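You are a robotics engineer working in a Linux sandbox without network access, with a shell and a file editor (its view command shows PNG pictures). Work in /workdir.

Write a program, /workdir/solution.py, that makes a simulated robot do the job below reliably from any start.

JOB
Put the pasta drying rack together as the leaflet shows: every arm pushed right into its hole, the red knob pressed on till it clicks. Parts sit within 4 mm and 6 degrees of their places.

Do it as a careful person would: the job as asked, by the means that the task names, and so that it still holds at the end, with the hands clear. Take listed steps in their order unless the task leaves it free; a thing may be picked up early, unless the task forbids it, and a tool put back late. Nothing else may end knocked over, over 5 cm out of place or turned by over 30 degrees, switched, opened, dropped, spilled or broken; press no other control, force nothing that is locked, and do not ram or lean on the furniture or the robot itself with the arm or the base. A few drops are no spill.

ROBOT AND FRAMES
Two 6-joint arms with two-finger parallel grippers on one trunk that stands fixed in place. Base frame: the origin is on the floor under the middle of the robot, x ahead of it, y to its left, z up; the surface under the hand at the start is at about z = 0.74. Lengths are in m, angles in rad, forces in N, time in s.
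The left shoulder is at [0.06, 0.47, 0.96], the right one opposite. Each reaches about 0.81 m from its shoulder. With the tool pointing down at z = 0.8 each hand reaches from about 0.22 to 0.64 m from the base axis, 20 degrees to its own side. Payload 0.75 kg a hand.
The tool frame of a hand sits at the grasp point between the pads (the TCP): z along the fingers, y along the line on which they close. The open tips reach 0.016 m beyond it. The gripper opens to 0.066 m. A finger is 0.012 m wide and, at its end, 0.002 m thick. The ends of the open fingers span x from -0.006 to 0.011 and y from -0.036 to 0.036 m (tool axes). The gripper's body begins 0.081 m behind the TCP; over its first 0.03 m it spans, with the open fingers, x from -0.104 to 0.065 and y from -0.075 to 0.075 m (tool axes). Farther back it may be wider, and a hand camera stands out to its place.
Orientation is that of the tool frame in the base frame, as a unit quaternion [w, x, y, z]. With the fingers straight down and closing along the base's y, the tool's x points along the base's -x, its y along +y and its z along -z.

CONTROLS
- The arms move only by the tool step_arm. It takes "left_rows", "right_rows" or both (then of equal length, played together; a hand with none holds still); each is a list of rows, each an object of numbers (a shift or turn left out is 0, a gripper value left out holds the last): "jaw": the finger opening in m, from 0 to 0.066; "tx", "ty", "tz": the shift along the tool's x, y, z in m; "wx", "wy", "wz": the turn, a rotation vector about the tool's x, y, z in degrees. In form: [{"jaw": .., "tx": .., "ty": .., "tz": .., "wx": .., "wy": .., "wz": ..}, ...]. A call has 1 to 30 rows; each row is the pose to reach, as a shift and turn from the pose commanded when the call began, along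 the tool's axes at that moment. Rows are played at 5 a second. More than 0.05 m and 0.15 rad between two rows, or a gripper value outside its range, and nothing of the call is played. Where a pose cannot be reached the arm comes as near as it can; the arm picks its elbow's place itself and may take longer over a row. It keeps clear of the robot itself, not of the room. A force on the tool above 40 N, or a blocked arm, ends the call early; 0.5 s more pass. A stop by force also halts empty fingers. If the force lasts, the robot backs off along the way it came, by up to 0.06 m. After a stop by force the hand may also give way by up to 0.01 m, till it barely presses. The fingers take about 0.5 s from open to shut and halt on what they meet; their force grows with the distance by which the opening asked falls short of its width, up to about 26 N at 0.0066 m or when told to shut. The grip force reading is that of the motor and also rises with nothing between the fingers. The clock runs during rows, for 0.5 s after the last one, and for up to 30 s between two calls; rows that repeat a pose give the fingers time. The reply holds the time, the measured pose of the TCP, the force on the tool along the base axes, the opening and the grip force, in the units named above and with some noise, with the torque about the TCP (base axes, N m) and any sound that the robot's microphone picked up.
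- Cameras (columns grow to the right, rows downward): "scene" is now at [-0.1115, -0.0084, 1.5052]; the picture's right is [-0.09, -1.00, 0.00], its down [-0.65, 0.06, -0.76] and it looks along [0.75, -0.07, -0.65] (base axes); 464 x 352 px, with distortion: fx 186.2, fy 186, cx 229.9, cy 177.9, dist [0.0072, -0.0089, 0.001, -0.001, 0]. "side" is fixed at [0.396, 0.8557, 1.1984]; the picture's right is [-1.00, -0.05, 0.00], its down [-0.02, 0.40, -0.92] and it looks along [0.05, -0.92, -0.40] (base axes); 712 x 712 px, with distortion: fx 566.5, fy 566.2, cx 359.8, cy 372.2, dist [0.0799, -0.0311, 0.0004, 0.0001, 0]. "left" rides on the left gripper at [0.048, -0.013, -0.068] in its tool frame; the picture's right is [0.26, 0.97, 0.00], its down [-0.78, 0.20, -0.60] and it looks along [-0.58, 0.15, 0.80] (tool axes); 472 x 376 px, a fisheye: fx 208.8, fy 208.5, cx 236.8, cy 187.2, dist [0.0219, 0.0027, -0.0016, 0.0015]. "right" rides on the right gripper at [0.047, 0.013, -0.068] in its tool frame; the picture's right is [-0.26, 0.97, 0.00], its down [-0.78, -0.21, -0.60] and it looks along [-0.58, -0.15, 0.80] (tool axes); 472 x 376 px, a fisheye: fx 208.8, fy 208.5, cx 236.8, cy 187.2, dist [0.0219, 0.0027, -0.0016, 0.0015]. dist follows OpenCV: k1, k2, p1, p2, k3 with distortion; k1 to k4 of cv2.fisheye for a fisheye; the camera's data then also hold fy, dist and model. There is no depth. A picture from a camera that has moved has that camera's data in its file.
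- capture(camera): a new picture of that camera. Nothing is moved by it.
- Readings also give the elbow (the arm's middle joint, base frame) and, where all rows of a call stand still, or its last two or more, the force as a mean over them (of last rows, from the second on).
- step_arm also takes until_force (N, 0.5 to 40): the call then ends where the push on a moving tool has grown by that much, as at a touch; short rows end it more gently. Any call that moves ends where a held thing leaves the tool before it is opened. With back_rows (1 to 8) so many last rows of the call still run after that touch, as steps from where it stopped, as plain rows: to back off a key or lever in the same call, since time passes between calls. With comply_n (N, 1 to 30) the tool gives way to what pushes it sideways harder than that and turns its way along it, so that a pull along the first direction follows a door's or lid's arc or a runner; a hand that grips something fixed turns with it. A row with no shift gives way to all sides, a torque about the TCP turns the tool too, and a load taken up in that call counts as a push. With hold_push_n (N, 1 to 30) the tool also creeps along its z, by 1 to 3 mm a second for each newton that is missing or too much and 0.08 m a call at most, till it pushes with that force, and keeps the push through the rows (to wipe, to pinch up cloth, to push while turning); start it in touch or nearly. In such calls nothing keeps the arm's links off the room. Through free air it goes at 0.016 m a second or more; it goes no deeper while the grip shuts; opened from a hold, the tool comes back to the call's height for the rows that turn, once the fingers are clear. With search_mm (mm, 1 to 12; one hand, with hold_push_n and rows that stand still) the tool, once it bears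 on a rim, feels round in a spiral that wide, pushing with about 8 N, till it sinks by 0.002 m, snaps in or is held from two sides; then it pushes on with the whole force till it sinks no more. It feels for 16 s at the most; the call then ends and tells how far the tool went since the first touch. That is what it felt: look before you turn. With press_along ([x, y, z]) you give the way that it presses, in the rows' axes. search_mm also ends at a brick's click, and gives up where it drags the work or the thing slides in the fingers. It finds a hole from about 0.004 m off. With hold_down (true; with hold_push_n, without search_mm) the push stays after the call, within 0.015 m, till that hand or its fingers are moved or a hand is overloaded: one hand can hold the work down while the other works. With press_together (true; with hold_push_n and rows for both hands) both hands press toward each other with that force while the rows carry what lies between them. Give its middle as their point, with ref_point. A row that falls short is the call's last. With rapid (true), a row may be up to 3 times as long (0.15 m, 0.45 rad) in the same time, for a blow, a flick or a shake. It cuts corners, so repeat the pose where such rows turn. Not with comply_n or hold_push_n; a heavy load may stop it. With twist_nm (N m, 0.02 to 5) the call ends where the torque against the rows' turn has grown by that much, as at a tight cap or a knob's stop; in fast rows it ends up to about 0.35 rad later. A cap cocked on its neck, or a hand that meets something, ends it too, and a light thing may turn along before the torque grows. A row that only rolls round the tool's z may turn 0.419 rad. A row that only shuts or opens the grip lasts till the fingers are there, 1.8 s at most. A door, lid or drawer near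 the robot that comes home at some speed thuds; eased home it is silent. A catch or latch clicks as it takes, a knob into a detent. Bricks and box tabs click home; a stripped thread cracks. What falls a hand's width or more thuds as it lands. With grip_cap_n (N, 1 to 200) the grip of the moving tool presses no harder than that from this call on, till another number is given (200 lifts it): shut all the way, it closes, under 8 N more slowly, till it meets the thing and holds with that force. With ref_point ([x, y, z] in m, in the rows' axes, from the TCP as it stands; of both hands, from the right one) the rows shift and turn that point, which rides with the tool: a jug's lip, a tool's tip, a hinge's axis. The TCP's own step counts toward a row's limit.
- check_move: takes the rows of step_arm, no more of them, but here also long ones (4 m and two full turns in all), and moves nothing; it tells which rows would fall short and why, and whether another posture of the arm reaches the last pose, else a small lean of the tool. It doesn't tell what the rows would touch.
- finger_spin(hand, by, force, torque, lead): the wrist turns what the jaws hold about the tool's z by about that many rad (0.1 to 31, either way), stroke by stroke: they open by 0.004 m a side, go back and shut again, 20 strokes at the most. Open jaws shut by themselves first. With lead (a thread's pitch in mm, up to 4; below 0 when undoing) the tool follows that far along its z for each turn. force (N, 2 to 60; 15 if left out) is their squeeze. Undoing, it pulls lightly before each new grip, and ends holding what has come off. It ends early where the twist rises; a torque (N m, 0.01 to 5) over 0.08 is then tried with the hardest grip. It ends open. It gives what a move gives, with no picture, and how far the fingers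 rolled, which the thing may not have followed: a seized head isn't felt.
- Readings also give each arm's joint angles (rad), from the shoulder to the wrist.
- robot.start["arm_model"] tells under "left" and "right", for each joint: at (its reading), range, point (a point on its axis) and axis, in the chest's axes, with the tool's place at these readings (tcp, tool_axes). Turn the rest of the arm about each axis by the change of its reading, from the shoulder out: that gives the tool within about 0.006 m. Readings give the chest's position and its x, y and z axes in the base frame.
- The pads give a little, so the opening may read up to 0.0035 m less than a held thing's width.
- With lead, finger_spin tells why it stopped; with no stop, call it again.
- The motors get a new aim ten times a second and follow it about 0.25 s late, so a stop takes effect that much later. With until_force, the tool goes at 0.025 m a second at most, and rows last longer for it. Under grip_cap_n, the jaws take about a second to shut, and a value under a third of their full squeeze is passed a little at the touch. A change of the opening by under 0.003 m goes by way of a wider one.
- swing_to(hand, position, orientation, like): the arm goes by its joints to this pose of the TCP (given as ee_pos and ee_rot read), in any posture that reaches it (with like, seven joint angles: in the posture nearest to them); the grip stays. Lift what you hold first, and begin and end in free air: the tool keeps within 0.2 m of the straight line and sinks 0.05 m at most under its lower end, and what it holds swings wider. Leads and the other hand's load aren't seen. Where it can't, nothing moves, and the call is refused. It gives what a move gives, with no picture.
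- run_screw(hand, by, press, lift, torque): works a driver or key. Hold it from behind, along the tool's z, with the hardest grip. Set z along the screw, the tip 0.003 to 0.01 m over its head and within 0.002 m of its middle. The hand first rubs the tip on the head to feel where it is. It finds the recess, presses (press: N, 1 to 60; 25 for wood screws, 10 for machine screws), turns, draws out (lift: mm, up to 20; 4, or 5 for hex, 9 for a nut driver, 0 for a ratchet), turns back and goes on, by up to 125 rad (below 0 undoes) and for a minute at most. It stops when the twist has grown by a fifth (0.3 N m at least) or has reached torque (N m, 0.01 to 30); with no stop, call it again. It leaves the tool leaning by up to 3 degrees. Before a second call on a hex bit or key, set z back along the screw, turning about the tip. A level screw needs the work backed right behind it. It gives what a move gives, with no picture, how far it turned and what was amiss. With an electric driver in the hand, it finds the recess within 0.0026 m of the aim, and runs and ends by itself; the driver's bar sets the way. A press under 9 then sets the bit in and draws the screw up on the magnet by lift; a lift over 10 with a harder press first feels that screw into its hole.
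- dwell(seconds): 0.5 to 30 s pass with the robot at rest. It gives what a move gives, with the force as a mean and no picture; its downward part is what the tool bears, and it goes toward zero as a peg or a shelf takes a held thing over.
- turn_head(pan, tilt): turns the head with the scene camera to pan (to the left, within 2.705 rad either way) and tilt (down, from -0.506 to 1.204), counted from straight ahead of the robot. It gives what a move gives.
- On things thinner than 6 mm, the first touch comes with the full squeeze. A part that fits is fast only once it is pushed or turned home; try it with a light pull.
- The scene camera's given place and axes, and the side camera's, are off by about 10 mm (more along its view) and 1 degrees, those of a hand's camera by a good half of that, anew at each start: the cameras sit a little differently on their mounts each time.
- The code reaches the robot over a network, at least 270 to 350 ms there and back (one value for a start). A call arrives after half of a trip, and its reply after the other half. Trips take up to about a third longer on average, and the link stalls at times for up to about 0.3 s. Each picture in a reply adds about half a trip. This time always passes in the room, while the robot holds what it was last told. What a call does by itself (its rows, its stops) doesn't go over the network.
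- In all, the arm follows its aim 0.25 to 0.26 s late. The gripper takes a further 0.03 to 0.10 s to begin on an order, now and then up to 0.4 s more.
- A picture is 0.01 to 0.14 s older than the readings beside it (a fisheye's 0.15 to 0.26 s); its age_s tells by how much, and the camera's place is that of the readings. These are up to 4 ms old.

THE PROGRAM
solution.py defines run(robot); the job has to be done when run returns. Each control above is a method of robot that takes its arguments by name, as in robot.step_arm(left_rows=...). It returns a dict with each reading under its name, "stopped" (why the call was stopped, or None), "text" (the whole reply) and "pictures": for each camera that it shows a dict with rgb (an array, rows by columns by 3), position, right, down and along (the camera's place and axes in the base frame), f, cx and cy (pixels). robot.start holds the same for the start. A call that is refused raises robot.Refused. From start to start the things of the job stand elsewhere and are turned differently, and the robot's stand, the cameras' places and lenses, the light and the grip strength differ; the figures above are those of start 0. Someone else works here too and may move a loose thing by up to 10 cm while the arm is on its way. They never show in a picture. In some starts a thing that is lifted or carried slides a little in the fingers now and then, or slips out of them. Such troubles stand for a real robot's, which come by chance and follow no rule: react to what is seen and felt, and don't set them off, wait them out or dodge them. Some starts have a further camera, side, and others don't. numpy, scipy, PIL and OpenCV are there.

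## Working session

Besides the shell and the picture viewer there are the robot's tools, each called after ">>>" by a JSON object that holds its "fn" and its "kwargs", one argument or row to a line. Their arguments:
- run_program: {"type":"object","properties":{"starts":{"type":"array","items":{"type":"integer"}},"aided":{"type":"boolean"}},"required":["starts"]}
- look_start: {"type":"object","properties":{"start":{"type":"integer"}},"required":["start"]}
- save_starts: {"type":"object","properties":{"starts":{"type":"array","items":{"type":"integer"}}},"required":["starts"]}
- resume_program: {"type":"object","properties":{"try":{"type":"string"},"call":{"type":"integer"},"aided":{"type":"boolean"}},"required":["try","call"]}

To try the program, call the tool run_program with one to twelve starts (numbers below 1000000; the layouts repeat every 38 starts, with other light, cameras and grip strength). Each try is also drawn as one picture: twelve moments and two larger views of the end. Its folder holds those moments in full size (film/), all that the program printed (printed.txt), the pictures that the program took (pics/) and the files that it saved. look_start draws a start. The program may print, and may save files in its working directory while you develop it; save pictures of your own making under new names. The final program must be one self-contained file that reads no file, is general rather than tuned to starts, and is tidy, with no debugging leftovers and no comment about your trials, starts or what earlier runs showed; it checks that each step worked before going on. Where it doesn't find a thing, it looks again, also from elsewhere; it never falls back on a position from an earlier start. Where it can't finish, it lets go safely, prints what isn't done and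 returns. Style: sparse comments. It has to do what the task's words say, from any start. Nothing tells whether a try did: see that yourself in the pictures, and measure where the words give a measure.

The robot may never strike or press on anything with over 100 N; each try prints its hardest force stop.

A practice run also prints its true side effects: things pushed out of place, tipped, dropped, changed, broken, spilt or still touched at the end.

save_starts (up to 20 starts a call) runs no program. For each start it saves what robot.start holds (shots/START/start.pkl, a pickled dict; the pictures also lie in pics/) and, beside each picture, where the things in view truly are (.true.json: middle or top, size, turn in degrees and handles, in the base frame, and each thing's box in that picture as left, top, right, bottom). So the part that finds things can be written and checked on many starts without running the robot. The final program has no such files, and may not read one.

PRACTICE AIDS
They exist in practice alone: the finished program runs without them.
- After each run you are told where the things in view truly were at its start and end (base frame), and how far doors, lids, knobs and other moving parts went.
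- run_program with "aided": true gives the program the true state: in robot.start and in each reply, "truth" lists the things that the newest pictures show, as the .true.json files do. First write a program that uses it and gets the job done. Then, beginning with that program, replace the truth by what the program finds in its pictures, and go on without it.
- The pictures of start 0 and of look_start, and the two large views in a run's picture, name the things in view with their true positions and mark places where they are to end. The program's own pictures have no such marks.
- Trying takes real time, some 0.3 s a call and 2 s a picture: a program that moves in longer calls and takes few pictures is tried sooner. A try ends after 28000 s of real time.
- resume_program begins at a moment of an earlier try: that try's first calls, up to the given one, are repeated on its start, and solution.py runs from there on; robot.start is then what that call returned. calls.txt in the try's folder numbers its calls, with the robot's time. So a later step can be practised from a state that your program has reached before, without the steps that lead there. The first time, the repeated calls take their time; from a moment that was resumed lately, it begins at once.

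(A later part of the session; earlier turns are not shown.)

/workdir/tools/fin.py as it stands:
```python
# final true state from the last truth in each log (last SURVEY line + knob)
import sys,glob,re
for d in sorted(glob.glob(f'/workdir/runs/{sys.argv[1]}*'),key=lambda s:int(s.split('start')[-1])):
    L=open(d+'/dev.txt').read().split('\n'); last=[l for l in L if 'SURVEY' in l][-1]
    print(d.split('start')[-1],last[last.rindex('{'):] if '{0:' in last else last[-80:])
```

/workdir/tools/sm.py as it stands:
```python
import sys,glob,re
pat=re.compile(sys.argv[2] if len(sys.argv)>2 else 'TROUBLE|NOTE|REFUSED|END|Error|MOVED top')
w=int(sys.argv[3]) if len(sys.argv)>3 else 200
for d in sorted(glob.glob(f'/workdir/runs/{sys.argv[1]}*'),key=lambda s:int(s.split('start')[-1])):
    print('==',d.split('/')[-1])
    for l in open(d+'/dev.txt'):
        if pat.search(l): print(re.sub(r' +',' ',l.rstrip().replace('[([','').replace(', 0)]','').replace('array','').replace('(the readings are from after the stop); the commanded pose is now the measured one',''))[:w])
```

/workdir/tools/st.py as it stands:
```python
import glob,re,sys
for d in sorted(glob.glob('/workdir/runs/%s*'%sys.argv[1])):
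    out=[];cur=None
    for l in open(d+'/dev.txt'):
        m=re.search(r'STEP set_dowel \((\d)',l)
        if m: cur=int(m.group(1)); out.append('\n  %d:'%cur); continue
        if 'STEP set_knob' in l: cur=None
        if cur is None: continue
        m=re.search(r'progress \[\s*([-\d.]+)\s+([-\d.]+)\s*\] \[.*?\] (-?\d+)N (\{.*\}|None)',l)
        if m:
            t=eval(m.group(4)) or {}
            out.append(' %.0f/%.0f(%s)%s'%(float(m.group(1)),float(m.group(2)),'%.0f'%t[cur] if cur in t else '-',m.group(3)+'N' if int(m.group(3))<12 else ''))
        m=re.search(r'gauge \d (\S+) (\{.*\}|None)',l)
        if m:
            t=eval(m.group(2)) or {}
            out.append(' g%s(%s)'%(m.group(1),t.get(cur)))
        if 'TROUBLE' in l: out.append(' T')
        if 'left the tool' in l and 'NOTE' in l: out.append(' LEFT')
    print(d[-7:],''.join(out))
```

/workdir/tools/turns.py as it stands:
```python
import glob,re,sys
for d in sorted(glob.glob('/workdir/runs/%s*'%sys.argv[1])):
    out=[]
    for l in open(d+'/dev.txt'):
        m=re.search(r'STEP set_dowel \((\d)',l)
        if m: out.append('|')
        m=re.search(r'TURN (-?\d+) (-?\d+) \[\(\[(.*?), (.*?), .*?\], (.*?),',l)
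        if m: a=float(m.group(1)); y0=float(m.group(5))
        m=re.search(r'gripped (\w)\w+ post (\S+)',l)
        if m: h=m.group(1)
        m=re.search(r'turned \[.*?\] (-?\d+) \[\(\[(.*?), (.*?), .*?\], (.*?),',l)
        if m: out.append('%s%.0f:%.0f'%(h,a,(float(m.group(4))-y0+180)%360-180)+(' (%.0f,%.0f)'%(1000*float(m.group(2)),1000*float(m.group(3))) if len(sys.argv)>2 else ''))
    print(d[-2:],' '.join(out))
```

```bash
cd /workdir; python tools/st.py 046 | cut -c1-330
```

```text
start76 
  0: 3/3(4) 4/6(5) 4/3(6) 10/3(11) 30/4(29)2N 32/6(29)2N 36/8(29)2N g29.7(28.5)
  1: 7/0(7) 29/4(27)2N 35/4(29)1N g25.0(28.7) g27.6(28.8)
  2: 8/0(10) 28/4(28)4N 30/7(28)3N 37/8(29) g28.5(29.6)
  3: 6/1(6) 32/2(29)11N 32/7(29)11N 32/13(29)11N g28.0(28.5)
  4: 6/2(6) 13/0(14) 28/5(28)3N 30/6(29)3N 32/8(28)3N 36/11(28)3N g27.7(28.7)
  5: 4/3(4) 5/6(4) 3/6(3) 15/0(16) 29/5(29)3N 34/6(28) g26.4(28.8) g28.4(28.8)
  6: 8/0(8) 28/6(28)3N 32/8(29)2N 37/8(29)2N g29.1(28.8)
  7: -2/11(0) 7/3(9) 28/9(29)4N 29/14(28)3N g28.7(28.5)
start77 
  0: 7/0(7) 31/3(29)3N 36/3(28) g29.6(28.7)
  1: 4/4(4) 12/0(12) 28/4(26)2N 36/5(28)1N g28.1(29.6)
  2: 8/-0(8) 29/4(28)4N 32/5(29)2N 38/5(29) g28.8(28.5)
  3: 5/3(4) 13/0(13) 28/5(28)3N 31/7(28)3N 39/6(28) g29.2(29.1)
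  4: 3/5(3) 12/1(12) 29/6(28)3N 33/7(29)2N 38/7(29)3N g28.7(28.5)
  5: 6/1(5) 27/7(26)3N 33/8(27)3N 40/8(29)11N g28.5(28.9)
  6: T 3/3(2) 4/6(4) 3/6(2) 15/-0(15) 33/0(29)5N 34/7(28)3N 40/7(28)2N g28.6(29.0)
  7: 4/3(4) 12/0(11) 30/4(29)4N 30/9(30)3N 32/11(30)3N 36/12(28)4N g30.3(29.2)
start78 
  0: 8/-0(8) 29/3(29)2N 33/4(29)2N 37/4(28)2N g26.1(28.7) g26.5(29.5)
  1: 8/0(8) 30/4(28) 30/6(29) 30/11(30) 30/17(29) g28.7(28.4)
  2: 4/2(3) 6/4(4) 8/-0(9) 30/3(29)2N 33/5(29)3N 37/6(29)3N g27.5(29.1)
  3: 8/0(8) 29/5(28)3N 34/6(28)10N 34/9(29)10N 34/14(29)10N g28.9(28.7)
  4: 8/0(9) 29/5(28)3N 30/6(30)3N 38/6(29)11N g27.3(28.7)
  5: 8/-0(8) 29/5(29)3N 30/9(29)3N 34/9(28)3N 39/11(28)2N g24.8(29.9) T g28.9(29.2)
  6: 9/0(9) 28/6(28)3N 30/8(28)2N 36/8(28)3N g27.6(29.0)
  7: 8/0(8) 30/5(28)3N 30/9(27)3N 36/9(28)10N g27.6(28.6)
start79 
  0: 7/0(8) 35/0(29) g28.6(28.2)
  1: 4/4(4) 9/5(10) 30/8(29)2N 31/12(28)2N g28.3(29.5)
  2: 5/3(5) 13/-0(12) 32/3(29)3N 34/4(29)3N g28.5(28.7)
  3: 7/0(7) 29/5(30)3N 31/8(28)3N 35/8(29)3N g27.6(28.8)
  4: 10/-0(9) 29/4(29)3N 32/7(29)3N 37/7(30)3N g28.4(28.5)
  5: 9/-0(10) 29/5(29)3N 33/6(28) 33/12(28) 33/18(27) g28.7(28.8)
  6: 8/-0(7) 29/5(29)4N 31/7(29)3N 39/6(28)0N g28.1(28.2)
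  7: 5/2(4) 13/0(14) 29/6(28)3N 30/10(29)3N 38/9(28)1N g11.2(28.8) g31.5(28.8)
start80 
  0: 6/1(5) 12/0(12) 31/3(29)2N 37/3(29)10N g28.8(28.7)
  1: 8/-0(8) 30/4(29)2N 35/4(28)1N g27.7(29.4)
  2: 8/-0(7) 29/3(29)2N 32/4(29)2N 39/4(29)2N g27.7(29.4)
  3: 7/-0(7) 29/4(30)3N 32/6(29)2N 38/6(29)8N g26.8(28.6)
  4: 3/3(3) 12/-0(12) 29/4(30)3N 32/6(30)2N 36/6(29)2N g29.0(28.6)
  5: 4/5(3) 13/-0(14) 29/4(28)2N 31/8(28)2N 36/8(28)1N g29.0(28.8)
  6: 8/-0(6) 29/5(29)3N LEFT g27.1(29.0)
  7: 4/4(4) 5/8(6) 4/4(5) 4/8(3) 0/8(0) 8/-0(7) 27/7(28)3N 31/10(28)2N 36/10(29)3N g29.8(28.6)
start81 
  0: 10/0(10) 29/3(29)4N 31/4(29)2N 35/6(28)4N g28.2(28.8)
  1: 4/4(4) 13/0(13) 31/4(29)3N 35/5(29)3N g28.1(29.3)
  2: 9/-0(10) 29/4(28)3N 36/4(29) g28.8(28.7)
  3: 4/3(4) 5/6(6) 3/4(4) 5/6(5) 2/4(2) 4/6(3) 8/0(9) 29/4(28)3N 31/5(29)2N 37/6(29)2N g28.8(29.1)
  4: 8/-0(8) 29/4(28)4N LEFT g29.2(28.9)
  5: 8/0(8) 30/4(29)3N 32/7(28)3N 37/8(29)1N g27.4(28.9)
  6: 1/7(2) 0/8(1) -0/8(-1) 7/1(8) 28/6(26)2N 33/7(29)2N 40/7(29)1N g28.0(29.9)
  7: 2/6(1) 2/4(-0) 3/4(0) 3/9(-1) 8/-0(4) 34/1(28)4N 34/8(27)4N 36/10(28)3N g28.1(29.5)
start82 
  0: 9/-0(8) 30/3(29)2N 37/3(28) g27.4(28.4)
  1: 8/0(7) 29/4(30)3N 34/5(29)2N 39/6(29)2N g29.8(28.6)
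  2: 6/0(7) 31/4(28)3N 35/4(28)2N g28.4(28.1)
  3: 5/2(3) 6/5(3) 34/5(28)2N g28.9(27.6)
  4: 5/3(6) 13/0(13) 29/5(30)3N 34/6(28)2N 39/6(28)2N g29.2(28.9)
  5: 8/0(9) 29/5(29)3N 34/6(29) g28.1(29.3)
  6: 8/-0(8) 29/4(28)2N 30/7(30)2N 34/8(28)2N g27.1(28.2)
  7: 7/0(8) 28/7(28)3N 31/10(28)2N 35/11(27)2N g28.3(28.7)
start83 
  0: 8/0(8) 29/4(29)3N 30/7(29)4N 32/11(29)3N 34/16(29)3N g28.1(29.3)
  1: 4/3(4) 12/0(12) 30/3(30)3N 36/4(28)2N g28.2(29.2)
  2: 4/4(3) 12/0(14) 29/4(26)3N 34/4(29)3N g27.1(28.9)
  3: 8/0(7) 29/5(30)3N 29/8(29)3N 29/12(29)3N g29.1(28.7)
  4: 8/-0(9) 29/4(29)4N 32/6(28)3N 39/5(29)11N g27.6(28.9)
  5: 4/4(4) 4/9(3) 8/-0(8) 30/4(29)3N 31/8(28)3N 36/10(28)4N T g28.8(29.6)
  6: 8/-0(8) 29/4(28)4N 32/7(29)2N 36/8(29)3N g29.1(29.0)
  7: 5/3(6) 6/8(5) 34/8(28)11N 34/13(29)11N g29.1(28.8)
start84 
  0: 5/2(5) 13/0(13) 29/2(28)3N 35/3(29) g23.6(28.9) g28.5(29.0)
  1: 9/-0(8) 29/3(28)4N 36/4(29) g28.0(29.0)
  2: 7/-0(8) 29/4(29)3N 32/6(28)3N 33/10(28)4N 34/14(28)3N g25.7(27.9) LEFT g28.7(27.9)
  3: 4/5(3) 15/1(15) 32/3(29) 33/8(29) 32/13(30) g29.9(29.5)
  4: 4/4(3) 14/0(14) 29/3(30)3N 32/6(29)3N 39/6(29) g28.4(30.0)
  5: 4/5(4) 14/0(14) 29/7(28)3N 30/9(28)3N 35/10(27)2N g28.1(28.9)
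  6: 9/0(9) 29/5(28)3N 32/8(28)2N 40/6(29)0N g28.8(28.8)
  7: 7/-0(7) 29/5(29)4N 30/10(28)3N 32/13(27)3N g27.1(29.5)
start85 
  0: 7/-0(8) 29/3(29)3N 34/3(30)2N g28.6(29.2)
  1: 6/0(6) 12/0(12) 32/3(28)8N 32/6(29)8N 32/11(29)8N 33/14(29)8N g27.4(28.9)
  2: 4/4(4) 12/1(11) 29/5(28)3N 35/5(30)8N g28.8(29.5)
  3: 8/0(8) 29/5(29)2N 33/6(30)2N 38/6(29)1N g28.1(28.7)
  4: 1/5(0) 3/4(2) 12/0(11) 25/5(22)3N 37/4(29)8N g28.2(29.5)
  5: 4/4(3) 5/7(5) 4/4(3) 6/7(4) 4/8(4) 5/11(4) 6/0(6) 29/6(28)3N 32/8(29)2N 37/8(28)2N g28.8(29.5)
  6: 10/2(12) 29/7(29)3N 34/7(29)2N 38/8(29)2N T g28.1(28.8)
  7: 4/2(3) 11/0(11) 29/4(29)2N 29/8(28)2N 35/10(29)1N g28.3(28.9)
start86 
  0: 6/2(6) 14/0(12) 30/2(28)2N 32/3(28)2N 40/4(29)1N g28.6(28.4)
  1: 8/0(8) 30/4(29)2N 34/5(28)0N g28.7(28.1)
  2: 3/4(4) 12/0(12) 29/4(29)3N 35/4(29)1N g28.4(29.5)
  3: 4/3(4) 13/-1(11) 29/4(29)3N 33/5(28)2N 39/6(29) g28.5(28.7)
  4: 4/5(3) 4/8(5) 3/4(2) 4/5(4) 2/5(3) 2/5(2) 8/0(7) 29/4(28)3N 29/6(29)3N 33/8(29)2N 38/9(29)2N g28.9(28.9)
  5: 4/4(5) 14/1(12) 30/6(28)3N 30/11(29)4N 31/15(28)3N g28.1(28.9)
  6: 9/-0(9) 29/5(29)3N 30/8(29)3N 36/7(28) g28.7(28.8)
  7: 2/5(1) 4/6(4) 5/10(6) -0/8(0) 3/4(4) 3/7(3) 2/6(3) 1/6(2) T 0/8(1) 8/-0(8) 28/6(30)4N 29/11(29)2N 34/12(28)2N g29.1(28.7)
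start87 
  0: 3/3(3) 8/4(6) 30/6(29)4N 30/10(28)3N 32/15(29)3N g29.0(28.5)
  1: 4/4(6) 12/0(12) 31/3(29)2N 36/4(28)0N g27.7(28.1)
  2: 4/3(4) 9/-0(11) 34/4(29)10N 34/6(29)4N 34/10(29)4N g28.2(28.7)
  3: 10/-2(8) 29/2(29)4N 33/5(29) 34/8(29) 34/14(29) g28.6(29.0)
  4: 5/2(4) 6/4(5) 35/4(29)10N g29.3(28.6)
  5: 3/4(2) 4/8(4) 4/4(4) 6/7(6) 4/3(3) 5/6(6) 7/2(6) 30/6(28)4N 32/8(29)2N 37/8(28)1N g31.4(28.9)
  6: 6/0(3) 29/6(24) 32/7(28) 33/11(28) 33/18(28) g29.9(27.9)
  7: 2/6(2) 0/8(-0) -1/9(-1) 8/0(6) 29/7(28)4N 29/11(28)3N 34/12(28)2N g28.2(28.7)
```

>>> {"fn": "run_program", "kwargs": {
  "starts": [100,102,103,104,105,106,107,108,109,110,111,113],
  "aided": true
}}

```text
start 100: the program ran to its end; ended at 1013 s after 683 calls; force stops 0; side effects: none; picture: runs/047_start100/film.png
truly, at the start (base frame, m): rack foot middle [0.463, -0.111, 0.753], turned 108.0 degrees; rack post middle [0.318, 0.054, 0.862], turned 103.0 degrees; drying arm middle [0.319, 0.221, 0.77], turned -96.0 degrees; drying arm middle [0.301, -0.37, 0.77], turned -90.0 degrees; drying arm middle [0.367, 0.215, 0.77], turned -96.0 degrees; drying arm middle [0.349, -0.37, 0.77], turned -90.0 degrees; drying arm middle [0.414, 0.21, 0.77], turned -96.0 degrees; drying arm middle [0.397, -0.37, 0.77], turned -90.0 degrees; drying arm middle [0.462, 0.204, 0.77], turned -96.0 degrees; drying arm middle [0.445, -0.37, 0.77], turned -90.0 degrees; top knob middle [0.611, -0.363, 0.761], turned -164.0 degrees; drying board middle [0.444, 0.207, 0.756], turned -96.0 degrees
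truly, at the end (base frame, m): rack foot middle [0.465, -0.034, 0.753], turned 15.0 degrees; rack post middle [0.465, -0.034, 0.867], turned 15.0 degrees; drying arm middle [0.529, -0.018, 0.848], turned 14.0 degrees; drying arm middle [0.496, 0.024, 0.898], turned -118.0 degrees; drying arm middle [0.48, -0.099, 0.881], turned -76.0 degrees; drying arm middle [0.521, -0.069, 0.931], turned 149.0 degrees; drying arm middle [0.449, 0.03, 0.947], turned 103.0 degrees; drying arm middle [0.433, -0.092, 0.964], turned 61.0 degrees; drying arm middle [0.4, -0.05, 0.914], turned 14.0 degrees; drying arm middle [0.407, 0.0, 0.865], turned -31.0 degrees; top knob middle [0.465, -0.034, 1.0], turned -76.0 degrees; drying board middle [0.426, -0.37, 0.754], turned -90.0 degrees

start 102: the program ran to its end; ended at 1051 s after 731 calls; force stops 0; side effects: none; picture: runs/047_start102/film.png
truly, at the start (base frame, m): rack foot middle [0.479, 0.072, 0.753], turned -61.0 degrees; rack post middle [0.306, 0.171, 0.862], turned 121.0 degrees; drying arm middle [0.338, 0.326, 0.77], turned -93.0 degrees; drying arm middle [0.325, -0.238, 0.77], turned -92.0 degrees; drying arm middle [0.386, 0.324, 0.77], turned -93.0 degrees; drying arm middle [0.373, -0.24, 0.77], turned -92.0 degrees; drying arm middle [0.434, 0.321, 0.77], turned -93.0 degrees; drying arm middle [0.421, -0.242, 0.77], turned -92.0 degrees; drying arm middle [0.482, 0.319, 0.77], turned -93.0 degrees; drying arm middle [0.469, -0.244, 0.77], turned -92.0 degrees; top knob middle [0.621, -0.19, 0.761], turned 121.0 degrees; drying board middle [0.464, 0.32, 0.756], turned -93.0 degrees; drying board middle [0.449, -0.243, 0.754], turned -92.0 degrees
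truly, at the end (base frame, m): rack foot middle [0.466, 0.001, 0.753], turned -165.0 degrees; rack post middle [0.466, 0.001, 0.867], turned 15.0 degrees; drying arm middle [0.531, 0.017, 0.848], turned 13.0 degrees; drying arm middle [0.408, 0.033, 0.865], turned -29.0 degrees; drying arm middle [0.482, -0.063, 0.881], turned -76.0 degrees; drying arm middle [0.498, 0.059, 0.898], turned -119.0 degrees; drying arm middle [0.402, -0.016, 0.914], turned -165.0 degrees; drying arm middle [0.524, -0.031, 0.931], turned 150.0 degrees; drying arm middle [0.451, 0.066, 0.947], turned 103.0 degrees; drying arm middle [0.434, -0.056, 0.964], turned -120.0 degrees; top knob middle [0.466, 0.001, 1.0], turned 164.0 degrees; drying board middle [0.464, 0.32, 0.756], turned -93.0 degrees; drying board middle [0.451, -0.243, 0.754], turned -92.0 degrees

start 103: the program ran to its end; ended at 1132 s after 839 calls; force stops 0; side effects: rack knob is still touched; picture: runs/047_start103/film.png
truly, at the start (base frame, m): rack foot middle [0.479, 0.056, 0.753], turned -96.0 degrees; rack post middle [0.661, 0.163, 0.862], turned 86.0 degrees; drying arm middle [0.312, 0.261, 0.77], turned -82.0 degrees; drying arm middle [0.327, -0.294, 0.77], turned -97.0 degrees; drying arm middle [0.36, 0.267, 0.77], turned -82.0 degrees; drying arm middle [0.374, -0.3, 0.77], turned -97.0 degrees; drying arm middle [0.407, 0.273, 0.77], turned -82.0 degrees; drying arm middle [0.422, -0.306, 0.77], turned -97.0 degrees; drying arm middle [0.455, 0.28, 0.77], turned -82.0 degrees; drying arm middle [0.469, -0.312, 0.77], turned -97.0 degrees; top knob middle [0.595, -0.385, 0.773], turned 179.0 degrees; drying board middle [0.437, 0.277, 0.756], turned -82.0 degrees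; drying board middle [0.449, -0.31, 0.754], turned -97.0 degrees
truly, at the end (base frame, m): rack foot middle [0.459, -0.002, 0.753], turned -166.0 degrees; rack post middle [0.459, -0.002, 0.867], turned 14.0 degrees; drying arm middle [0.523, 0.014, 0.848], turned 14.0 degrees; drying arm middle [0.401, 0.032, 0.865], turned -30.0 degrees; drying arm middle [0.444, 0.063, 0.947], turned 102.0 degrees; drying arm middle [0.492, 0.056, 0.898], turned -121.0 degrees; drying arm middle [0.394, -0.016, 0.914], turned -168.0 degrees; drying arm middle [0.516, -0.036, 0.93], turned 149.0 degrees; drying arm middle [0.473, -0.066, 0.881], turned -78.0 degrees; drying arm middle [0.423, -0.057, 0.964], turned 57.0 degrees; top knob middle [0.451, -0.01, 1.105], turned -46.0 degrees; drying board middle [0.437, 0.277, 0.756], turned -82.0 degrees
CRASH Unseen("the knob wasn't seen where it should be")

start 104: the program ran to its end; ended at 959 s after 705 calls; force stops 0; side effects: none; picture: runs/047_start104/film.png
truly, at the start (base frame, m): rack foot middle [0.53, -0.04, 0.753], turned 92.0 degrees; rack post middle [0.456, 0.124, 0.862], turned -46.0 degrees; drying arm middle [0.281, 0.271, 0.77], turned -89.0 degrees; drying arm middle [0.301, -0.32, 0.77], turned -90.0 degrees; drying arm middle [0.329, 0.272, 0.77], turned -89.0 degrees; drying arm middle [0.349, -0.32, 0.77], turned -90.0 degrees; drying arm middle [0.377, 0.272, 0.77], turned -89.0 degrees; drying arm middle [0.397, -0.32, 0.77], turned -90.0 degrees; drying arm middle [0.425, 0.273, 0.77], turned -89.0 degrees; drying arm middle [0.445, -0.32, 0.77], turned -90.0 degrees; top knob middle [0.555, -0.375, 0.773], turned 158.0 degrees; drying board middle [0.407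, 0.273, 0.756], turned -89.0 degrees; drying board middle [0.425, -0.32, 0.754], turned -90.0 degrees
truly, at the end (base frame, m): rack foot middle [0.456, -0.009, 0.753], turned 55.0 degrees; rack post middle [0.456, -0.009, 0.867], turned -124.0 degrees; drying arm middle [0.521, 0.002, 0.865], turned 9.0 degrees; drying arm middle [0.419, -0.064, 0.848], turned 56.0 degrees; drying arm middle [0.47, -0.073, 0.898], turned -78.0 degrees; drying arm middle [0.4, 0.028, 0.881], turned -33.0 degrees; drying arm middle [0.39, -0.02, 0.931], turned -170.0 degrees; drying arm middle [0.492, 0.047, 0.914], turned -123.0 degrees; drying arm middle [0.445, 0.057, 0.964], turned 99.0 degrees; drying arm middle [0.511, -0.044, 0.947], turned 147.0 degrees; top knob middle [0.456, -0.009, 1.0], turned 111.0 degrees; drying board middle [0.425, -0.32, 0.754], turned -90.0 degrees; drying board middle [0.407, 0.273, 0.756], turned -89.0 degrees

start 105: the program ran to its end; ended at 992 s after 699 calls; force stops 0; side effects: none; picture: runs/047_start105/film.png
truly, at the start (base frame, m): rack foot middle [0.399, -0.036, 0.753], turned 67.0 degrees; rack post middle [0.273, 0.133, 0.862], turned -137.0 degrees; drying arm middle [0.308, 0.274, 0.77], turned -89.0 degrees; drying arm middle [0.301, -0.32, 0.77], turned -90.0 degrees; drying arm middle [0.356, 0.275, 0.77], turned -89.0 degrees; drying arm middle [0.349, -0.32, 0.77], turned -90.0 degrees; drying arm middle [0.404, 0.276, 0.77], turned -89.0 degrees; drying arm middle [0.397, -0.32, 0.77], turned -90.0 degrees; drying arm middle [0.452, 0.277, 0.77], turned -89.0 degrees; drying arm middle [0.445, -0.32, 0.77], turned -90.0 degrees; top knob middle [0.554, -0.26, 0.773], turned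 -56.0 degrees; drying board middle [0.434, 0.277, 0.756], turned -89.0 degrees; drying board middle [0.425, -0.32, 0.754], turned -90.0 degrees
truly, at the end (base frame, m): rack foot middle [0.453, 0.002, 0.753], turned 47.0 degrees; rack post middle [0.453, 0.002, 0.867], turned -133.0 degrees; drying arm middle [0.519, 0.002, 0.865], turned 0.0 degrees; drying arm middle [0.406, -0.046, 0.848], turned 45.0 degrees; drying arm middle [0.455, -0.065, 0.898], turned -88.0 degrees; drying arm middle [0.406, 0.048, 0.881], turned -45.0 degrees; drying arm middle [0.387, -0.001, 0.931], turned -178.0 degrees; drying arm middle [0.499, 0.049, 0.914], turned -134.0 degrees; drying arm middle [0.45, 0.068, 0.964], turned 93.0 degrees; drying arm middle [0.5, -0.045, 0.947], turned 135.0 degrees; top knob middle [0.453, 0.002, 1.0], turned -102.0 degrees; drying board middle [0.425, -0.32, 0.754], turned -90.0 degrees; drying board middle [0.433, 0.277, 0.756], turned -89.0 degrees

start 106: the program ran to its end; ended at 947 s after 680 calls; force stops 0; side effects: none; picture: runs/047_start106/film.png
truly, at the start (base frame, m): rack foot middle [0.433, 0.023, 0.753], turned -39.0 degrees; rack post middle [0.514, 0.197, 0.862], turned 94.0 degrees; drying arm middle [0.349, 0.33, 0.77], turned -90.0 degrees; drying arm middle [0.375, -0.248, 0.77], turned -97.0 degrees; drying arm middle [0.397, 0.33, 0.77], turned -90.0 degrees; drying arm middle [0.423, -0.253, 0.77], turned -97.0 degrees; drying arm middle [0.445, 0.33, 0.77], turned -90.0 degrees; drying arm middle [0.471, -0.259, 0.77], turned -97.0 degrees; drying arm middle [0.493, 0.33, 0.77], turned -90.0 degrees; drying arm middle [0.518, -0.264, 0.77], turned -97.0 degrees; top knob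 middle [0.623, -0.289, 0.773], turned 30.0 degrees; drying board middle [0.475, 0.33, 0.756], turned -90.0 degrees; drying board middle [0.498, -0.262, 0.754], turned -97.0 degrees
truly, at the end (base frame, m): rack foot middle [0.47, 0.004, 0.753], turned -165.0 degrees; rack post middle [0.47, 0.004, 0.867], turned 15.0 degrees; drying arm middle [0.534, 0.021, 0.848], turned 14.0 degrees; drying arm middle [0.413, 0.039, 0.865], turned -32.0 degrees; drying arm middle [0.404, -0.011, 0.914], turned -167.0 degrees; drying arm middle [0.502, 0.062, 0.898], turned -119.0 degrees; drying arm middle [0.454, 0.068, 0.947], turned 104.0 degrees; drying arm middle [0.437, -0.054, 0.964], turned -120.0 degrees; drying arm middle [0.486, -0.06, 0.881], turned -76.0 degrees; drying arm middle [0.527, -0.03, 0.931], turned -31.0 degrees; top knob middle [0.47, 0.004, 1.0], turned 104.0 degrees; drying board middle [0.472, 0.33, 0.756], turned -90.0 degrees

start 107: the program ran to its end; ended at 978 s after 709 calls; force stops 0; side effects: none; picture: runs/047_start107/film.png
truly, at the start (base frame, m): rack foot middle [0.359, 0.084, 0.753], turned 66.0 degrees; rack post middle [0.541, 0.228, 0.862], turned 101.0 degrees; drying arm middle [0.296, 0.365, 0.77], turned -86.0 degrees; drying arm middle [0.277, -0.209, 0.77], turned -93.0 degrees; drying arm middle [0.344, 0.368, 0.77], turned -86.0 degrees; drying arm middle [0.325, -0.212, 0.77], turned -93.0 degrees; drying arm middle [0.392, 0.371, 0.77], turned -86.0 degrees; drying arm middle [0.373, -0.214, 0.77], turned -93.0 degrees; drying arm middle [0.44, 0.375, 0.77], turned -86.0 degrees; drying arm middle [0.421, -0.217, 0.77], turned -93.0 degrees; top knob middle [0.545, -0.197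, 0.773], turned -114.0 degrees; drying board middle [0.422, 0.373, 0.756], turned -86.0 degrees; drying board middle [0.401, -0.216, 0.754], turned -93.0 degrees
truly, at the end (base frame, m): rack foot middle [0.471, 0.003, 0.753], turned 11.0 degrees; rack post middle [0.471, 0.003, 0.867], turned 11.0 degrees; drying arm middle [0.537, 0.014, 0.848], turned 10.0 degrees; drying arm middle [0.417, 0.041, 0.865], turned -35.0 degrees; drying arm middle [0.482, -0.063, 0.881], turned -81.0 degrees; drying arm middle [0.525, -0.035, 0.931], turned 145.0 degrees; drying arm middle [0.406, -0.009, 0.914], turned -170.0 degrees; drying arm middle [0.508, 0.058, 0.898], turned -123.0 degrees; drying arm middle [0.458, 0.068, 0.947], turned 102.0 degrees; drying arm middle [0.433, -0.051, 0.964], turned -125.0 degrees; top knob middle [0.471, 0.003, 1.0], turned -149.0 degrees; drying board middle [0.42, 0.373, 0.756], turned -86.0 degrees; drying board middle [0.401, -0.216, 0.754], turned -93.0 degrees

start 108: the program ran to its end; ended at 976 s after 738 calls; force stops 0; side effects: none; picture: runs/047_start108/film.png
truly, at the start (base frame, m): rack foot middle [0.411, -0.027, 0.753], turned 94.0 degrees; rack post middle [0.446, 0.202, 0.862], turned 54.0 degrees; drying arm middle [0.299, 0.33, 0.77], turned -90.0 degrees; drying arm middle [0.301, -0.27, 0.77], turned -90.0 degrees; drying arm middle [0.347, 0.33, 0.77], turned -90.0 degrees; drying arm middle [0.349, -0.27, 0.77], turned -90.0 degrees; drying arm middle [0.395, 0.33, 0.77], turned -90.0 degrees; drying arm middle [0.397, -0.27, 0.77], turned -90.0 degrees; drying arm middle [0.443, 0.33, 0.77], turned -90.0 degrees; drying arm middle [0.445, -0.27, 0.77], turned -90.0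 degrees; top knob middle [0.554, -0.338, 0.773], turned 177.0 degrees; drying board middle [0.425, 0.33, 0.756], turned -90.0 degrees; drying board middle [0.425, -0.27, 0.754], turned -90.0 degrees
truly, at the end (base frame, m): rack foot middle [0.461, 0.006, 0.753], turned 15.0 degrees; rack post middle [0.461, 0.006, 0.867], turned 15.0 degrees; drying arm middle [0.525, 0.022, 0.848], turned 14.0 degrees; drying arm middle [0.402, 0.039, 0.865], turned -29.0 degrees; drying arm middle [0.396, -0.01, 0.914], turned -165.0 degrees; drying arm middle [0.493, 0.065, 0.898], turned -119.0 degrees; drying arm middle [0.443, 0.07, 0.947], turned 106.0 degrees; drying arm middle [0.517, -0.028, 0.931], turned 149.0 degrees; drying arm middle [0.477, -0.058, 0.881], turned -76.0 degrees; drying arm middle [0.429, -0.052, 0.964], turned 62.0 degrees; top knob middle [0.461, 0.006, 1.0], turned -65.0 degrees; drying board middle [0.425, 0.33, 0.756], turned -90.0 degrees; drying board middle [0.427, -0.27, 0.754], turned -90.0 degrees
CRASH Trouble('the knob is out of reach')

start 109: the program ran to its end; ended at 1217 s after 867 calls; force stops 2, the hardest at 40 N; side effects: none; picture: runs/047_start109/film.png
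truly, at the start (base frame, m): rack foot middle [0.534, -0.107, 0.753], turned -36.0 degrees; rack post middle [0.645, 0.06, 0.862], turned -87.0 degrees; drying arm middle [0.324, 0.199, 0.77], turned -83.0 degrees; drying arm middle [0.341, -0.362, 0.77], turned -90.0 degrees; drying arm middle [0.372, 0.205, 0.77], turned -83.0 degrees; drying arm middle [0.389, -0.362, 0.77], turned -90.0 degrees; drying arm middle [0.419, 0.211, 0.77], turned -83.0 degrees; drying arm middle [0.437, -0.361, 0.77], turned -90.0 degrees; drying arm middle [0.467, 0.217, 0.77], turned -83.0 degrees; drying arm middle [0.485, -0.361, 0.77], turned -90.0 degrees; top knob middle [0.614, -0.296, 0.773], turned -18.0 degrees; drying board middle [0.449, 0.215, 0.756], turned -83.0 degrees; drying board middle [0.465, -0.361, 0.754], turned -90.0 degrees
truly, at the end (base frame, m): rack foot middle [0.469, -0.016, 0.753], turned -28.0 degrees; rack post middle [0.47, -0.016, 0.867], turned -118.0 degrees; drying arm middle [0.533, 0.002, 0.865], turned 16.0 degrees; drying arm middle [0.439, -0.076, 0.848], turned 63.0 degrees; drying arm middle [0.405, -0.035, 0.93], turned 16.0 degrees; drying arm middle [0.41, 0.013, 0.881], turned -26.0 degrees; drying arm middle [0.451, 0.047, 0.964], turned 106.0 degrees; drying arm middle [0.529, -0.046, 0.947], turned 154.0 degrees; drying arm middle [0.488, -0.08, 0.898], turned 106.0 degrees; drying arm middle [0.5, 0.043, 0.914], turned -117.0 degrees; top knob middle [0.47, -0.016, 1.0], turned 62.0 degrees; drying board middle [0.465, -0.361, 0.754], turned -90.0 degrees

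start 110: the program ran to its end; ended at 1042 s after 719 calls; force stops 0; side effects: none; picture: runs/047_start110/film.png
truly, at the start (base frame, m): rack foot middle [0.547, 0.029, 0.753], turned 177.0 degrees; rack post middle [0.325, 0.338, 0.862], turned 131.0 degrees; drying arm middle [0.399, 0.28, 0.77], turned -90.0 degrees; drying arm middle [0.397, -0.26, 0.77], turned -111.0 degrees; drying arm middle [0.447, 0.28, 0.77], turned -90.0 degrees; drying arm middle [0.442, -0.277, 0.77], turned -111.0 degrees; drying arm middle [0.495, 0.28, 0.77], turned -90.0 degrees; drying arm middle [0.487, -0.294, 0.77], turned -111.0 degrees; drying arm middle [0.543, 0.28, 0.77], turned -90.0 degrees; drying arm middle [0.531, -0.311, 0.77], turned -111.0 degrees; top knob middle [0.597, -0.406, 0.773], turned 172.0 degrees; drying board middle [0.525, 0.28, 0.756], turned -90.0 degrees; drying board middle [0.513, -0.304, 0.754], turned -111.0 degrees
truly, at the end (base frame, m): rack foot middle [0.453, -0.001, 0.753], turned 105.0 degrees; rack post middle [0.453, -0.001, 0.867], turned 15.0 degrees; drying arm middle [0.517, 0.016, 0.848], turned 15.0 degrees; drying arm middle [0.395, 0.031, 0.865], turned -29.0 degrees; drying arm middle [0.469, -0.066, 0.881], turned -77.0 degrees; drying arm middle [0.485, 0.057, 0.898], turned -118.0 degrees; drying arm middle [0.438, 0.064, 0.947], turned -77.0 degrees; drying arm middle [0.511, -0.034, 0.931], turned 151.0 degrees; drying arm middle [0.388, -0.016, 0.914], turned 13.0 degrees; drying arm middle [0.42, -0.058, 0.964], turned -120.0 degrees; top knob middle [0.453, -0.001, 1.0], turned -83.0 degrees; drying board middle [0.515, -0.305, 0.754], turned -111.0 degrees

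start 111: the program ran to its end; ended at 907 s after 611 calls; force stops 0; side effects: none; picture: runs/047_start111/film.png
truly, at the start (base frame, m): rack foot middle [0.468, -0.082, 0.753], turned -112.0 degrees; rack post middle [0.285, 0.245, 0.862], turned -53.0 degrees; drying arm middle [0.362, 0.21, 0.77], turned -86.0 degrees; drying arm middle [0.376, -0.353, 0.77], turned -92.0 degrees; drying arm middle [0.41, 0.213, 0.77], turned -86.0 degrees; drying arm middle [0.424, -0.355, 0.77], turned -92.0 degrees; drying arm middle [0.458, 0.216, 0.77], turned -86.0 degrees; drying arm middle [0.472, -0.357, 0.77], turned -92.0 degrees; drying arm middle [0.506, 0.219, 0.77], turned -86.0 degrees; drying arm middle [0.52, -0.359, 0.77], turned -92.0 degrees; top knob middle [0.675, -0.311, 0.761], turned 167.0 degrees; drying board middle [0.488, 0.218, 0.756], turned -86.0 degrees; drying board middle [0.5, -0.358, 0.754], turned -92.0 degrees
truly, at the end (base frame, m): rack foot middle [0.48, -0.02, 0.753], turned 141.0 degrees; rack post middle [0.481, -0.02, 0.867], turned 141.0 degrees; drying arm middle [0.488, -0.086, 0.865], turned -84.0 degrees; drying arm middle [0.531, -0.063, 0.914], turned 139.0 degrees; drying arm middle [0.41, 0.213, 0.77], turned -86.0 degrees; drying arm middle [0.441, -0.073, 0.947], turned 53.0 degrees; drying arm middle [0.415, -0.027, 0.898], turned -174.0 degrees; drying arm middle [0.521, 0.032, 0.881], turned -127.0 degrees; drying arm middle [0.475, 0.046, 0.931], turned -85.0 degrees; drying arm middle [0.43, 0.023, 0.848], turned -41.0 degrees; top knob middle [0.675, -0.311, 0.761], turned 167.0 degrees; drying board middle [0.502, -0.358, 0.754], turned -92.0 degrees; drying board middle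 [0.488, 0.218, 0.756], turned -86.0 degrees
CRASH Unseen("arm 7 wasn't seen in its hole")

start 113: the program ran to its end; ended at 1137 s after 806 calls; force stops 6, the hardest at 40 N; side effects: none; picture: runs/047_start113/film.png
truly, at the start (base frame, m): rack foot middle [0.556, -0.019, 0.753], turned 146.0 degrees; rack post middle [0.771, 0.147, 0.862], turned -28.0 degrees; drying arm middle [0.448, 0.297, 0.77], turned -78.0 degrees; drying arm middle [0.465, -0.255, 0.77], turned -94.0 degrees; drying arm middle [0.495, 0.307, 0.77], turned -78.0 degrees; drying arm middle [0.513, -0.258, 0.77], turned -94.0 degrees; drying arm middle [0.542, 0.316, 0.77], turned -78.0 degrees; drying arm middle [0.561, -0.262, 0.77], turned -94.0 degrees; drying arm middle [0.589, 0.326, 0.77], turned -78.0 degrees; drying arm middle [0.609, -0.265, 0.77], turned -94.0 degrees; top knob middle [0.717, -0.209, 0.773], turned 139.0 degrees; drying board middle [0.572, 0.323, 0.756], turned -78.0 degrees
truly, at the end (base frame, m): rack foot middle [0.47, 0.005, 0.753], turned 62.0 degrees; rack post middle [0.47, 0.005, 0.867], turned -119.0 degrees; drying arm middle [0.534, 0.022, 0.865], turned 15.0 degrees; drying arm middle [0.44, -0.054, 0.848], turned 63.0 degrees; drying arm middle [0.488, -0.059, 0.897], turned -74.0 degrees; drying arm middle [0.411, 0.036, 0.881], turned 153.0 degrees; drying arm middle [0.453, 0.069, 0.964], turned -75.0 degrees; drying arm middle [0.503, 0.062, 0.914], turned 60.0 degrees; drying arm middle [0.406, -0.012, 0.931], turned 15.0 degrees; drying arm middle [0.53, -0.028, 0.947], turned -29.0 degrees; top knob middle [0.47, 0.005, 1.0], turned 169.0 degrees
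```

```bash
cd /workdir; python tools/sm.py 047 'TROUBLE|NOTE(?!.*snap)|REFUSED|Error|MOVED top|PUT BACK|wider held' 190; python tools/turns.py 047; python tools/fin.py 047
```

```text
== 047_start100
 360 TROUBLE Unseen("arm 4 wasn't seen in its hole") [('set_dowel', 1636), ('seat_dowel', 1619), ('g', 1747), ('gauge', 1604)]
== 047_start102
 530 NOTE step_arm ['stopped in row 2 (right hand): the held thing left the tool; the commanded pose is now the measured one']
== 047_start103
 213 MOVED top knob [ 0.595 -0.385 0.773] [ 0.668 -0.394 0.761] 147
 733 TROUBLE Unseen("the knob wasn't seen where it should be") [('set_knob', 1643), ('fetch_any', 1395), ('fetch', 1380), ('g', 1747), ('close_on', 1356), ('locate', 1765), ('locate', 983)]
 746 TROUBLE Unseen("the knob wasn't seen where it should be") [('set_knob', 1643), ('fetch_any', 1395), ('fetch', 1380), ('g', 1747), ('close_on', 1356), ('locate', 1765), ('locate', 983)]
 759 TROUBLE Unseen("the knob wasn't seen where it should be") [('set_knob', 1643), ('fetch_any', 1395), ('fetch', 1380), ('g', 1747), ('close_on', 1356), ('locate', 1765), ('locate', 983)]
 778 wider held knob 0.47 0.56 8.6 14.1 [ 2.7 1.6 1.2 13.6 -12.5 -0.1] [ 2.2 -4.5 0.9 1.7 -12.9 -0. ]
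 778 TROUBLE Stuck("the knob can't be brought to its hole like this") [('set_knob', 1644), ('bring', 1426)]
 787 PUT BACK
 790 MOVED top knob [ 0.669 -0.4 0.811] [ 0.669 -0.396 0.761] 147
 797 TROUBLE Unseen("the knob wasn't seen where it should be") [('set_knob', 1643), ('fetch_any', 1395), ('fetch', 1380), ('g', 1747), ('close_on', 1356), ('locate', 1765), ('locate', 983)]
 816 wider held knob 0.41 0.54 5.5 11.8 [ 7.3 -3.4 4.2 3. -20.3 0. ] [ 6.1 -0.3 1.9 3. -11.8 -0.1]
 823 TROUBLE Unseen("the knob wasn't seen where it should be") [('set_knob', 1646), ('enter', 1118), ('measure', 1055), ('locate', 1765), ('locate', 983)]
 837 TROUBLE Unseen("the knob wasn't seen where it should be") [('set_knob', 1646), ('enter', 1118), ('measure', 1055), ('locate', 1765), ('locate', 983)]
== 047_start104
== 047_start105
== 047_start106
 417 wider held arm 0.63 0.72 9.1 15.4 [ 1.9 -0.1 -0.9 -0.3 -8.8 -0. ] [ 0.8 -0. 5.6 1.1 -2.6 0. ]
 537 wider held arm 0.72 0.83 14.2 17.4 [ 4.2 -0.9 -1.5 -1. -8.4 -0. ] [-0.6 0.3 1.1 0.4 -1.7 0. ]
== 047_start107
== 047_start108
 714 TROUBLE Trouble("the knob didn't click") [('set_knob', 1656)]
 721 TROUBLE Trouble('the knob is out of reach') [('set_knob', 1643), ('fetch_any', 1394)]
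 724 TROUBLE Trouble('the knob is out of reach') [('set_knob', 1643), ('fetch_any', 1394)]
 727 TROUBLE Trouble('the knob is out of reach') [('set_knob', 1643), ('fetch_any', 1394)]
 730 TROUBLE Trouble('the knob is out of reach') [('set_knob', 1643), ('fetch_any', 1394)]
 733 TROUBLE Trouble('the knob is out of reach') [('set_knob', 1643), ('fetch_any', 1394)]
 736 TROUBLE Trouble('the knob is out of reach') [('set_knob', 1643), ('fetch_any', 1394)]
== 047_start109
 68 NOTE swing_to ['stopped (left hand): the force on the tool passed its limit at 40 N ']
 69 TROUBLE Trouble('the left arm was stopped on its way: stopped (left hand): the force on the tool passed its limit at 40 N ') [('set_post', 1500), ('bring', 1435), ('travel', 874)]
 71 NOTE swing_to ['stopped (left hand): the force on the tool passed its limit at 40 N ']
 72 TROUBLE Trouble('the left arm was stopped on its way: stopped (left hand): the force on the tool passed its limit at 40 N ') [('set_post', 1498), ('g', 1747), ('survey', 1249), ('park', 
 593 TROUBLE Unseen("arm 7 wasn't seen in its hole") [('set_dowel', 1636), ('seat_dowel', 1619), ('g', 1747), ('gauge', 1604)]
 728 TROUBLE Trouble("the arm wouldn't go in") [('set_dowel', 1635), ('insert_dowel', 1592), ('enter', 1124)]
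 783 wider held arm 0.71 0.81 14.7 18.9 [-0.6 0.1 -3.3 -0.2 -4.6 0. ] [ 0.1 -0. -0.4 0.2 -1.9 -0. ]
== 047_start110
 606 NOTE step_arm ['stopped in row 8 (left hand): the held thing left the tool; the commanded pose is now the measured one']
 612 TROUBLE Unseen("arm 7 wasn't seen in its hole") [('set_dowel', 1636), ('seat_dowel', 1619), ('g', 1747), ('gauge', 1604)]
== 047_start111
 405 NOTE step_arm ['stopped in row 6 (right hand): the held thing left the tool; the commanded pose is now the measured one']
 545 TROUBLE Unseen("arm 7 wasn't seen in its hole") [('set_dowel', 1636), ('seat_dowel', 1619), ('g', 1747), ('gauge', 1604)]
 558 TROUBLE Unseen("arm 7 wasn't seen in its hole") [('set_dowel', 1636), ('seat_dowel', 1619), ('g', 1747), ('gauge', 1604)]
 568 TROUBLE Unseen("arm 7 wasn't seen in its hole") [('set_dowel', 1636), ('seat_dowel', 1619), ('g', 1747), ('gauge', 1604)]
 578 TROUBLE Unseen("arm 7 wasn't seen in its hole") [('set_dowel', 1636), ('seat_dowel', 1619), ('g', 1747), ('gauge', 1604)]
 588 TROUBLE Unseen("arm 7 wasn't seen in its hole") [('set_dowel', 1636), ('seat_dowel', 1619), ('g', 1747), ('gauge', 1604)]
 598 TROUBLE Unseen("arm 7 wasn't seen in its hole") [('set_dowel', 1636), ('seat_dowel', 1619), ('g', 1747), ('gauge', 1604)]
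 608 TROUBLE Unseen("arm 7 wasn't seen in its hole") [('set_dowel', 1636), ('seat_dowel', 1619), ('g', 1747), ('gauge', 1604)]
== 047_start113
 68 NOTE swing_to ['stopped (left hand): the force on the tool passed its limit at 40 N ']
 69 TROUBLE Trouble('the left arm was stopped on its way: stopped (left hand): the force on the tool passed its limit at 40 N ') [('set_post', 1500), ('bring', 1435), ('travel', 874)]
 70 NOTE step_arm ['stopped in row 3 (left hand): the force on the tool passed its limit at 40 N ']
 73 NOTE swing_to ['stopped (left hand): the force on the tool passed its limit at 40 N ']
 74 TROUBLE Trouble('the left arm was stopped on its way: stopped (left hand): the force on the tool passed its limit at 40 N ') [('set_post', 1498), ('g', 1747), ('survey', 1249), ('park', 
 75 NOTE step_arm ['stopped in row 3 (left hand): the force on the tool passed its limit at 40 N ']
 78 NOTE swing_to ['stopped (left hand): the force on the tool passed its limit at 40 N ']
 79 TROUBLE Trouble('the left arm was stopped on its way: stopped (left hand): the force on the tool passed its limit at 40 N ') [('set_post', 1498), ('g', 1747), ('survey', 1249), ('park', 
 93 wider held post 0.72 0.72 23.6 27.9 [ 73.3 8.6 18.1 3.4 -22.5 -4. ] [ 73.2 8.5 18.1 3.4 -22.4 -4. ]
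 775 NOTE swing_to ['stopped (right hand): the force on the tool passed its limit at 40 N ']
 776 TROUBLE Trouble('the right arm was stopped on its way: stopped (right hand): the force on the tool passed its limit at 40 N ') [('set_knob', 1644), ('bring', 1435), ('travel', 874)]
00 | | | r81:81 | r22:23 | r76:78 | | r85:85 |
02 | r-20:-22 | l27:31 | l62:65 | l23:26 | r67:70 | | r87:86 |
03 | | r43:42 | l67:69 | l24:26 | l64:67 | | r90:88 |
04 | | r54:58 | l22:24 | r62:65 | l18:21 | r70:73 | | r88:83
05 | | l81:80 | l27:30 | r63:64 | l17:20 | r74:67 | | l93:82
06 | r-46:-46 | l35:38 | l57:60 | l24:26 | l63:66 | | r91:89 |
07 | l31:34 | l22:24 | l61:63 | l24:27 | l66:69 | | l87:86 |
08 | | l30:33 | l62:66 | l21:23 | r65:68 | | r91:90 |
09 | l27:30 | r62:66 | l21:24 | r61:64 | | r90:85 | | r98:98
10 | | r38:35 | l68:71 | l22:26 | l69:72 | | r85:85 |
11 | | r78:71 | r31:29 | r71:74 | | r88:78 |
13 | r-65:-69 | r70:65 | l29:32 | l60:63 | l23:26 | r66:70 | | r86:86
100 {0: 29.0, 1: 28.6, 2: 28.3, 3: 29.2, 4: 28.1, 5: 29.0, 6: 29.0, 7: 28.3}
102 {0: 28.3, 1: 28.8, 2: 28.1, 3: 28.3, 4: 28.8, 5: 28.3, 6: 28.3, 7: 29.6}
103 {0: 29.0, 1: 27.8, 2: 29.5, 3: 28.3, 4: 28.5, 5: 28.6, 6: 28.3, 7: 29.3}
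104 {0: 28.1, 1: 29.2, 2: 27.9, 3: 28.7, 4: 28.4, 5: 28.1, 6: 29.3, 7: 29.1}
105 {0: 28.4, 1: 29.0, 2: 28.4, 3: 29.3, 4: 28.2, 5: 29.0, 6: 29.8, 7: 27.1}
106 {0: 28.8, 1: 28.1, 2: 29.0, 3: 28.8, 4: 27.1, 5: 28.6, 6: 29.0, 7: 28.8}
107 {0: 28.1, 1: 28.7, 2: 28.1, 3: 29.3, 4: 28.9, 5: 29.0, 6: 29.5, 7: 28.1}
108 {0: 29.0, 1: 27.4, 2: 29.0, 3: 27.9, 4: 28.1, 5: 29.5, 6: 28.5, 7: 28.8}
109 {0: 29.5, 1: 28.2, 2: 28.8, 3: 29.8, 4: 28.0, 5: 28.9, 6: 28.7, 7: 27.6}
110 {0: 28.8, 1: 27.9, 2: 29.3, 3: 29.2, 4: 28.3, 5: 29.1, 6: 28.3, 7: 29.1}
111 {0: 28.4, 1: 28.6, 2: 29.5, 3: 28.3, 4: 29.4, 5: 28.7, 6: 28.1}
113 {0: 28.8, 1: 28.8, 2: 28.4, 3: 28.5, 4: 28.3, 5: 28.8, 6: 26.5, 7: 28.5}
```

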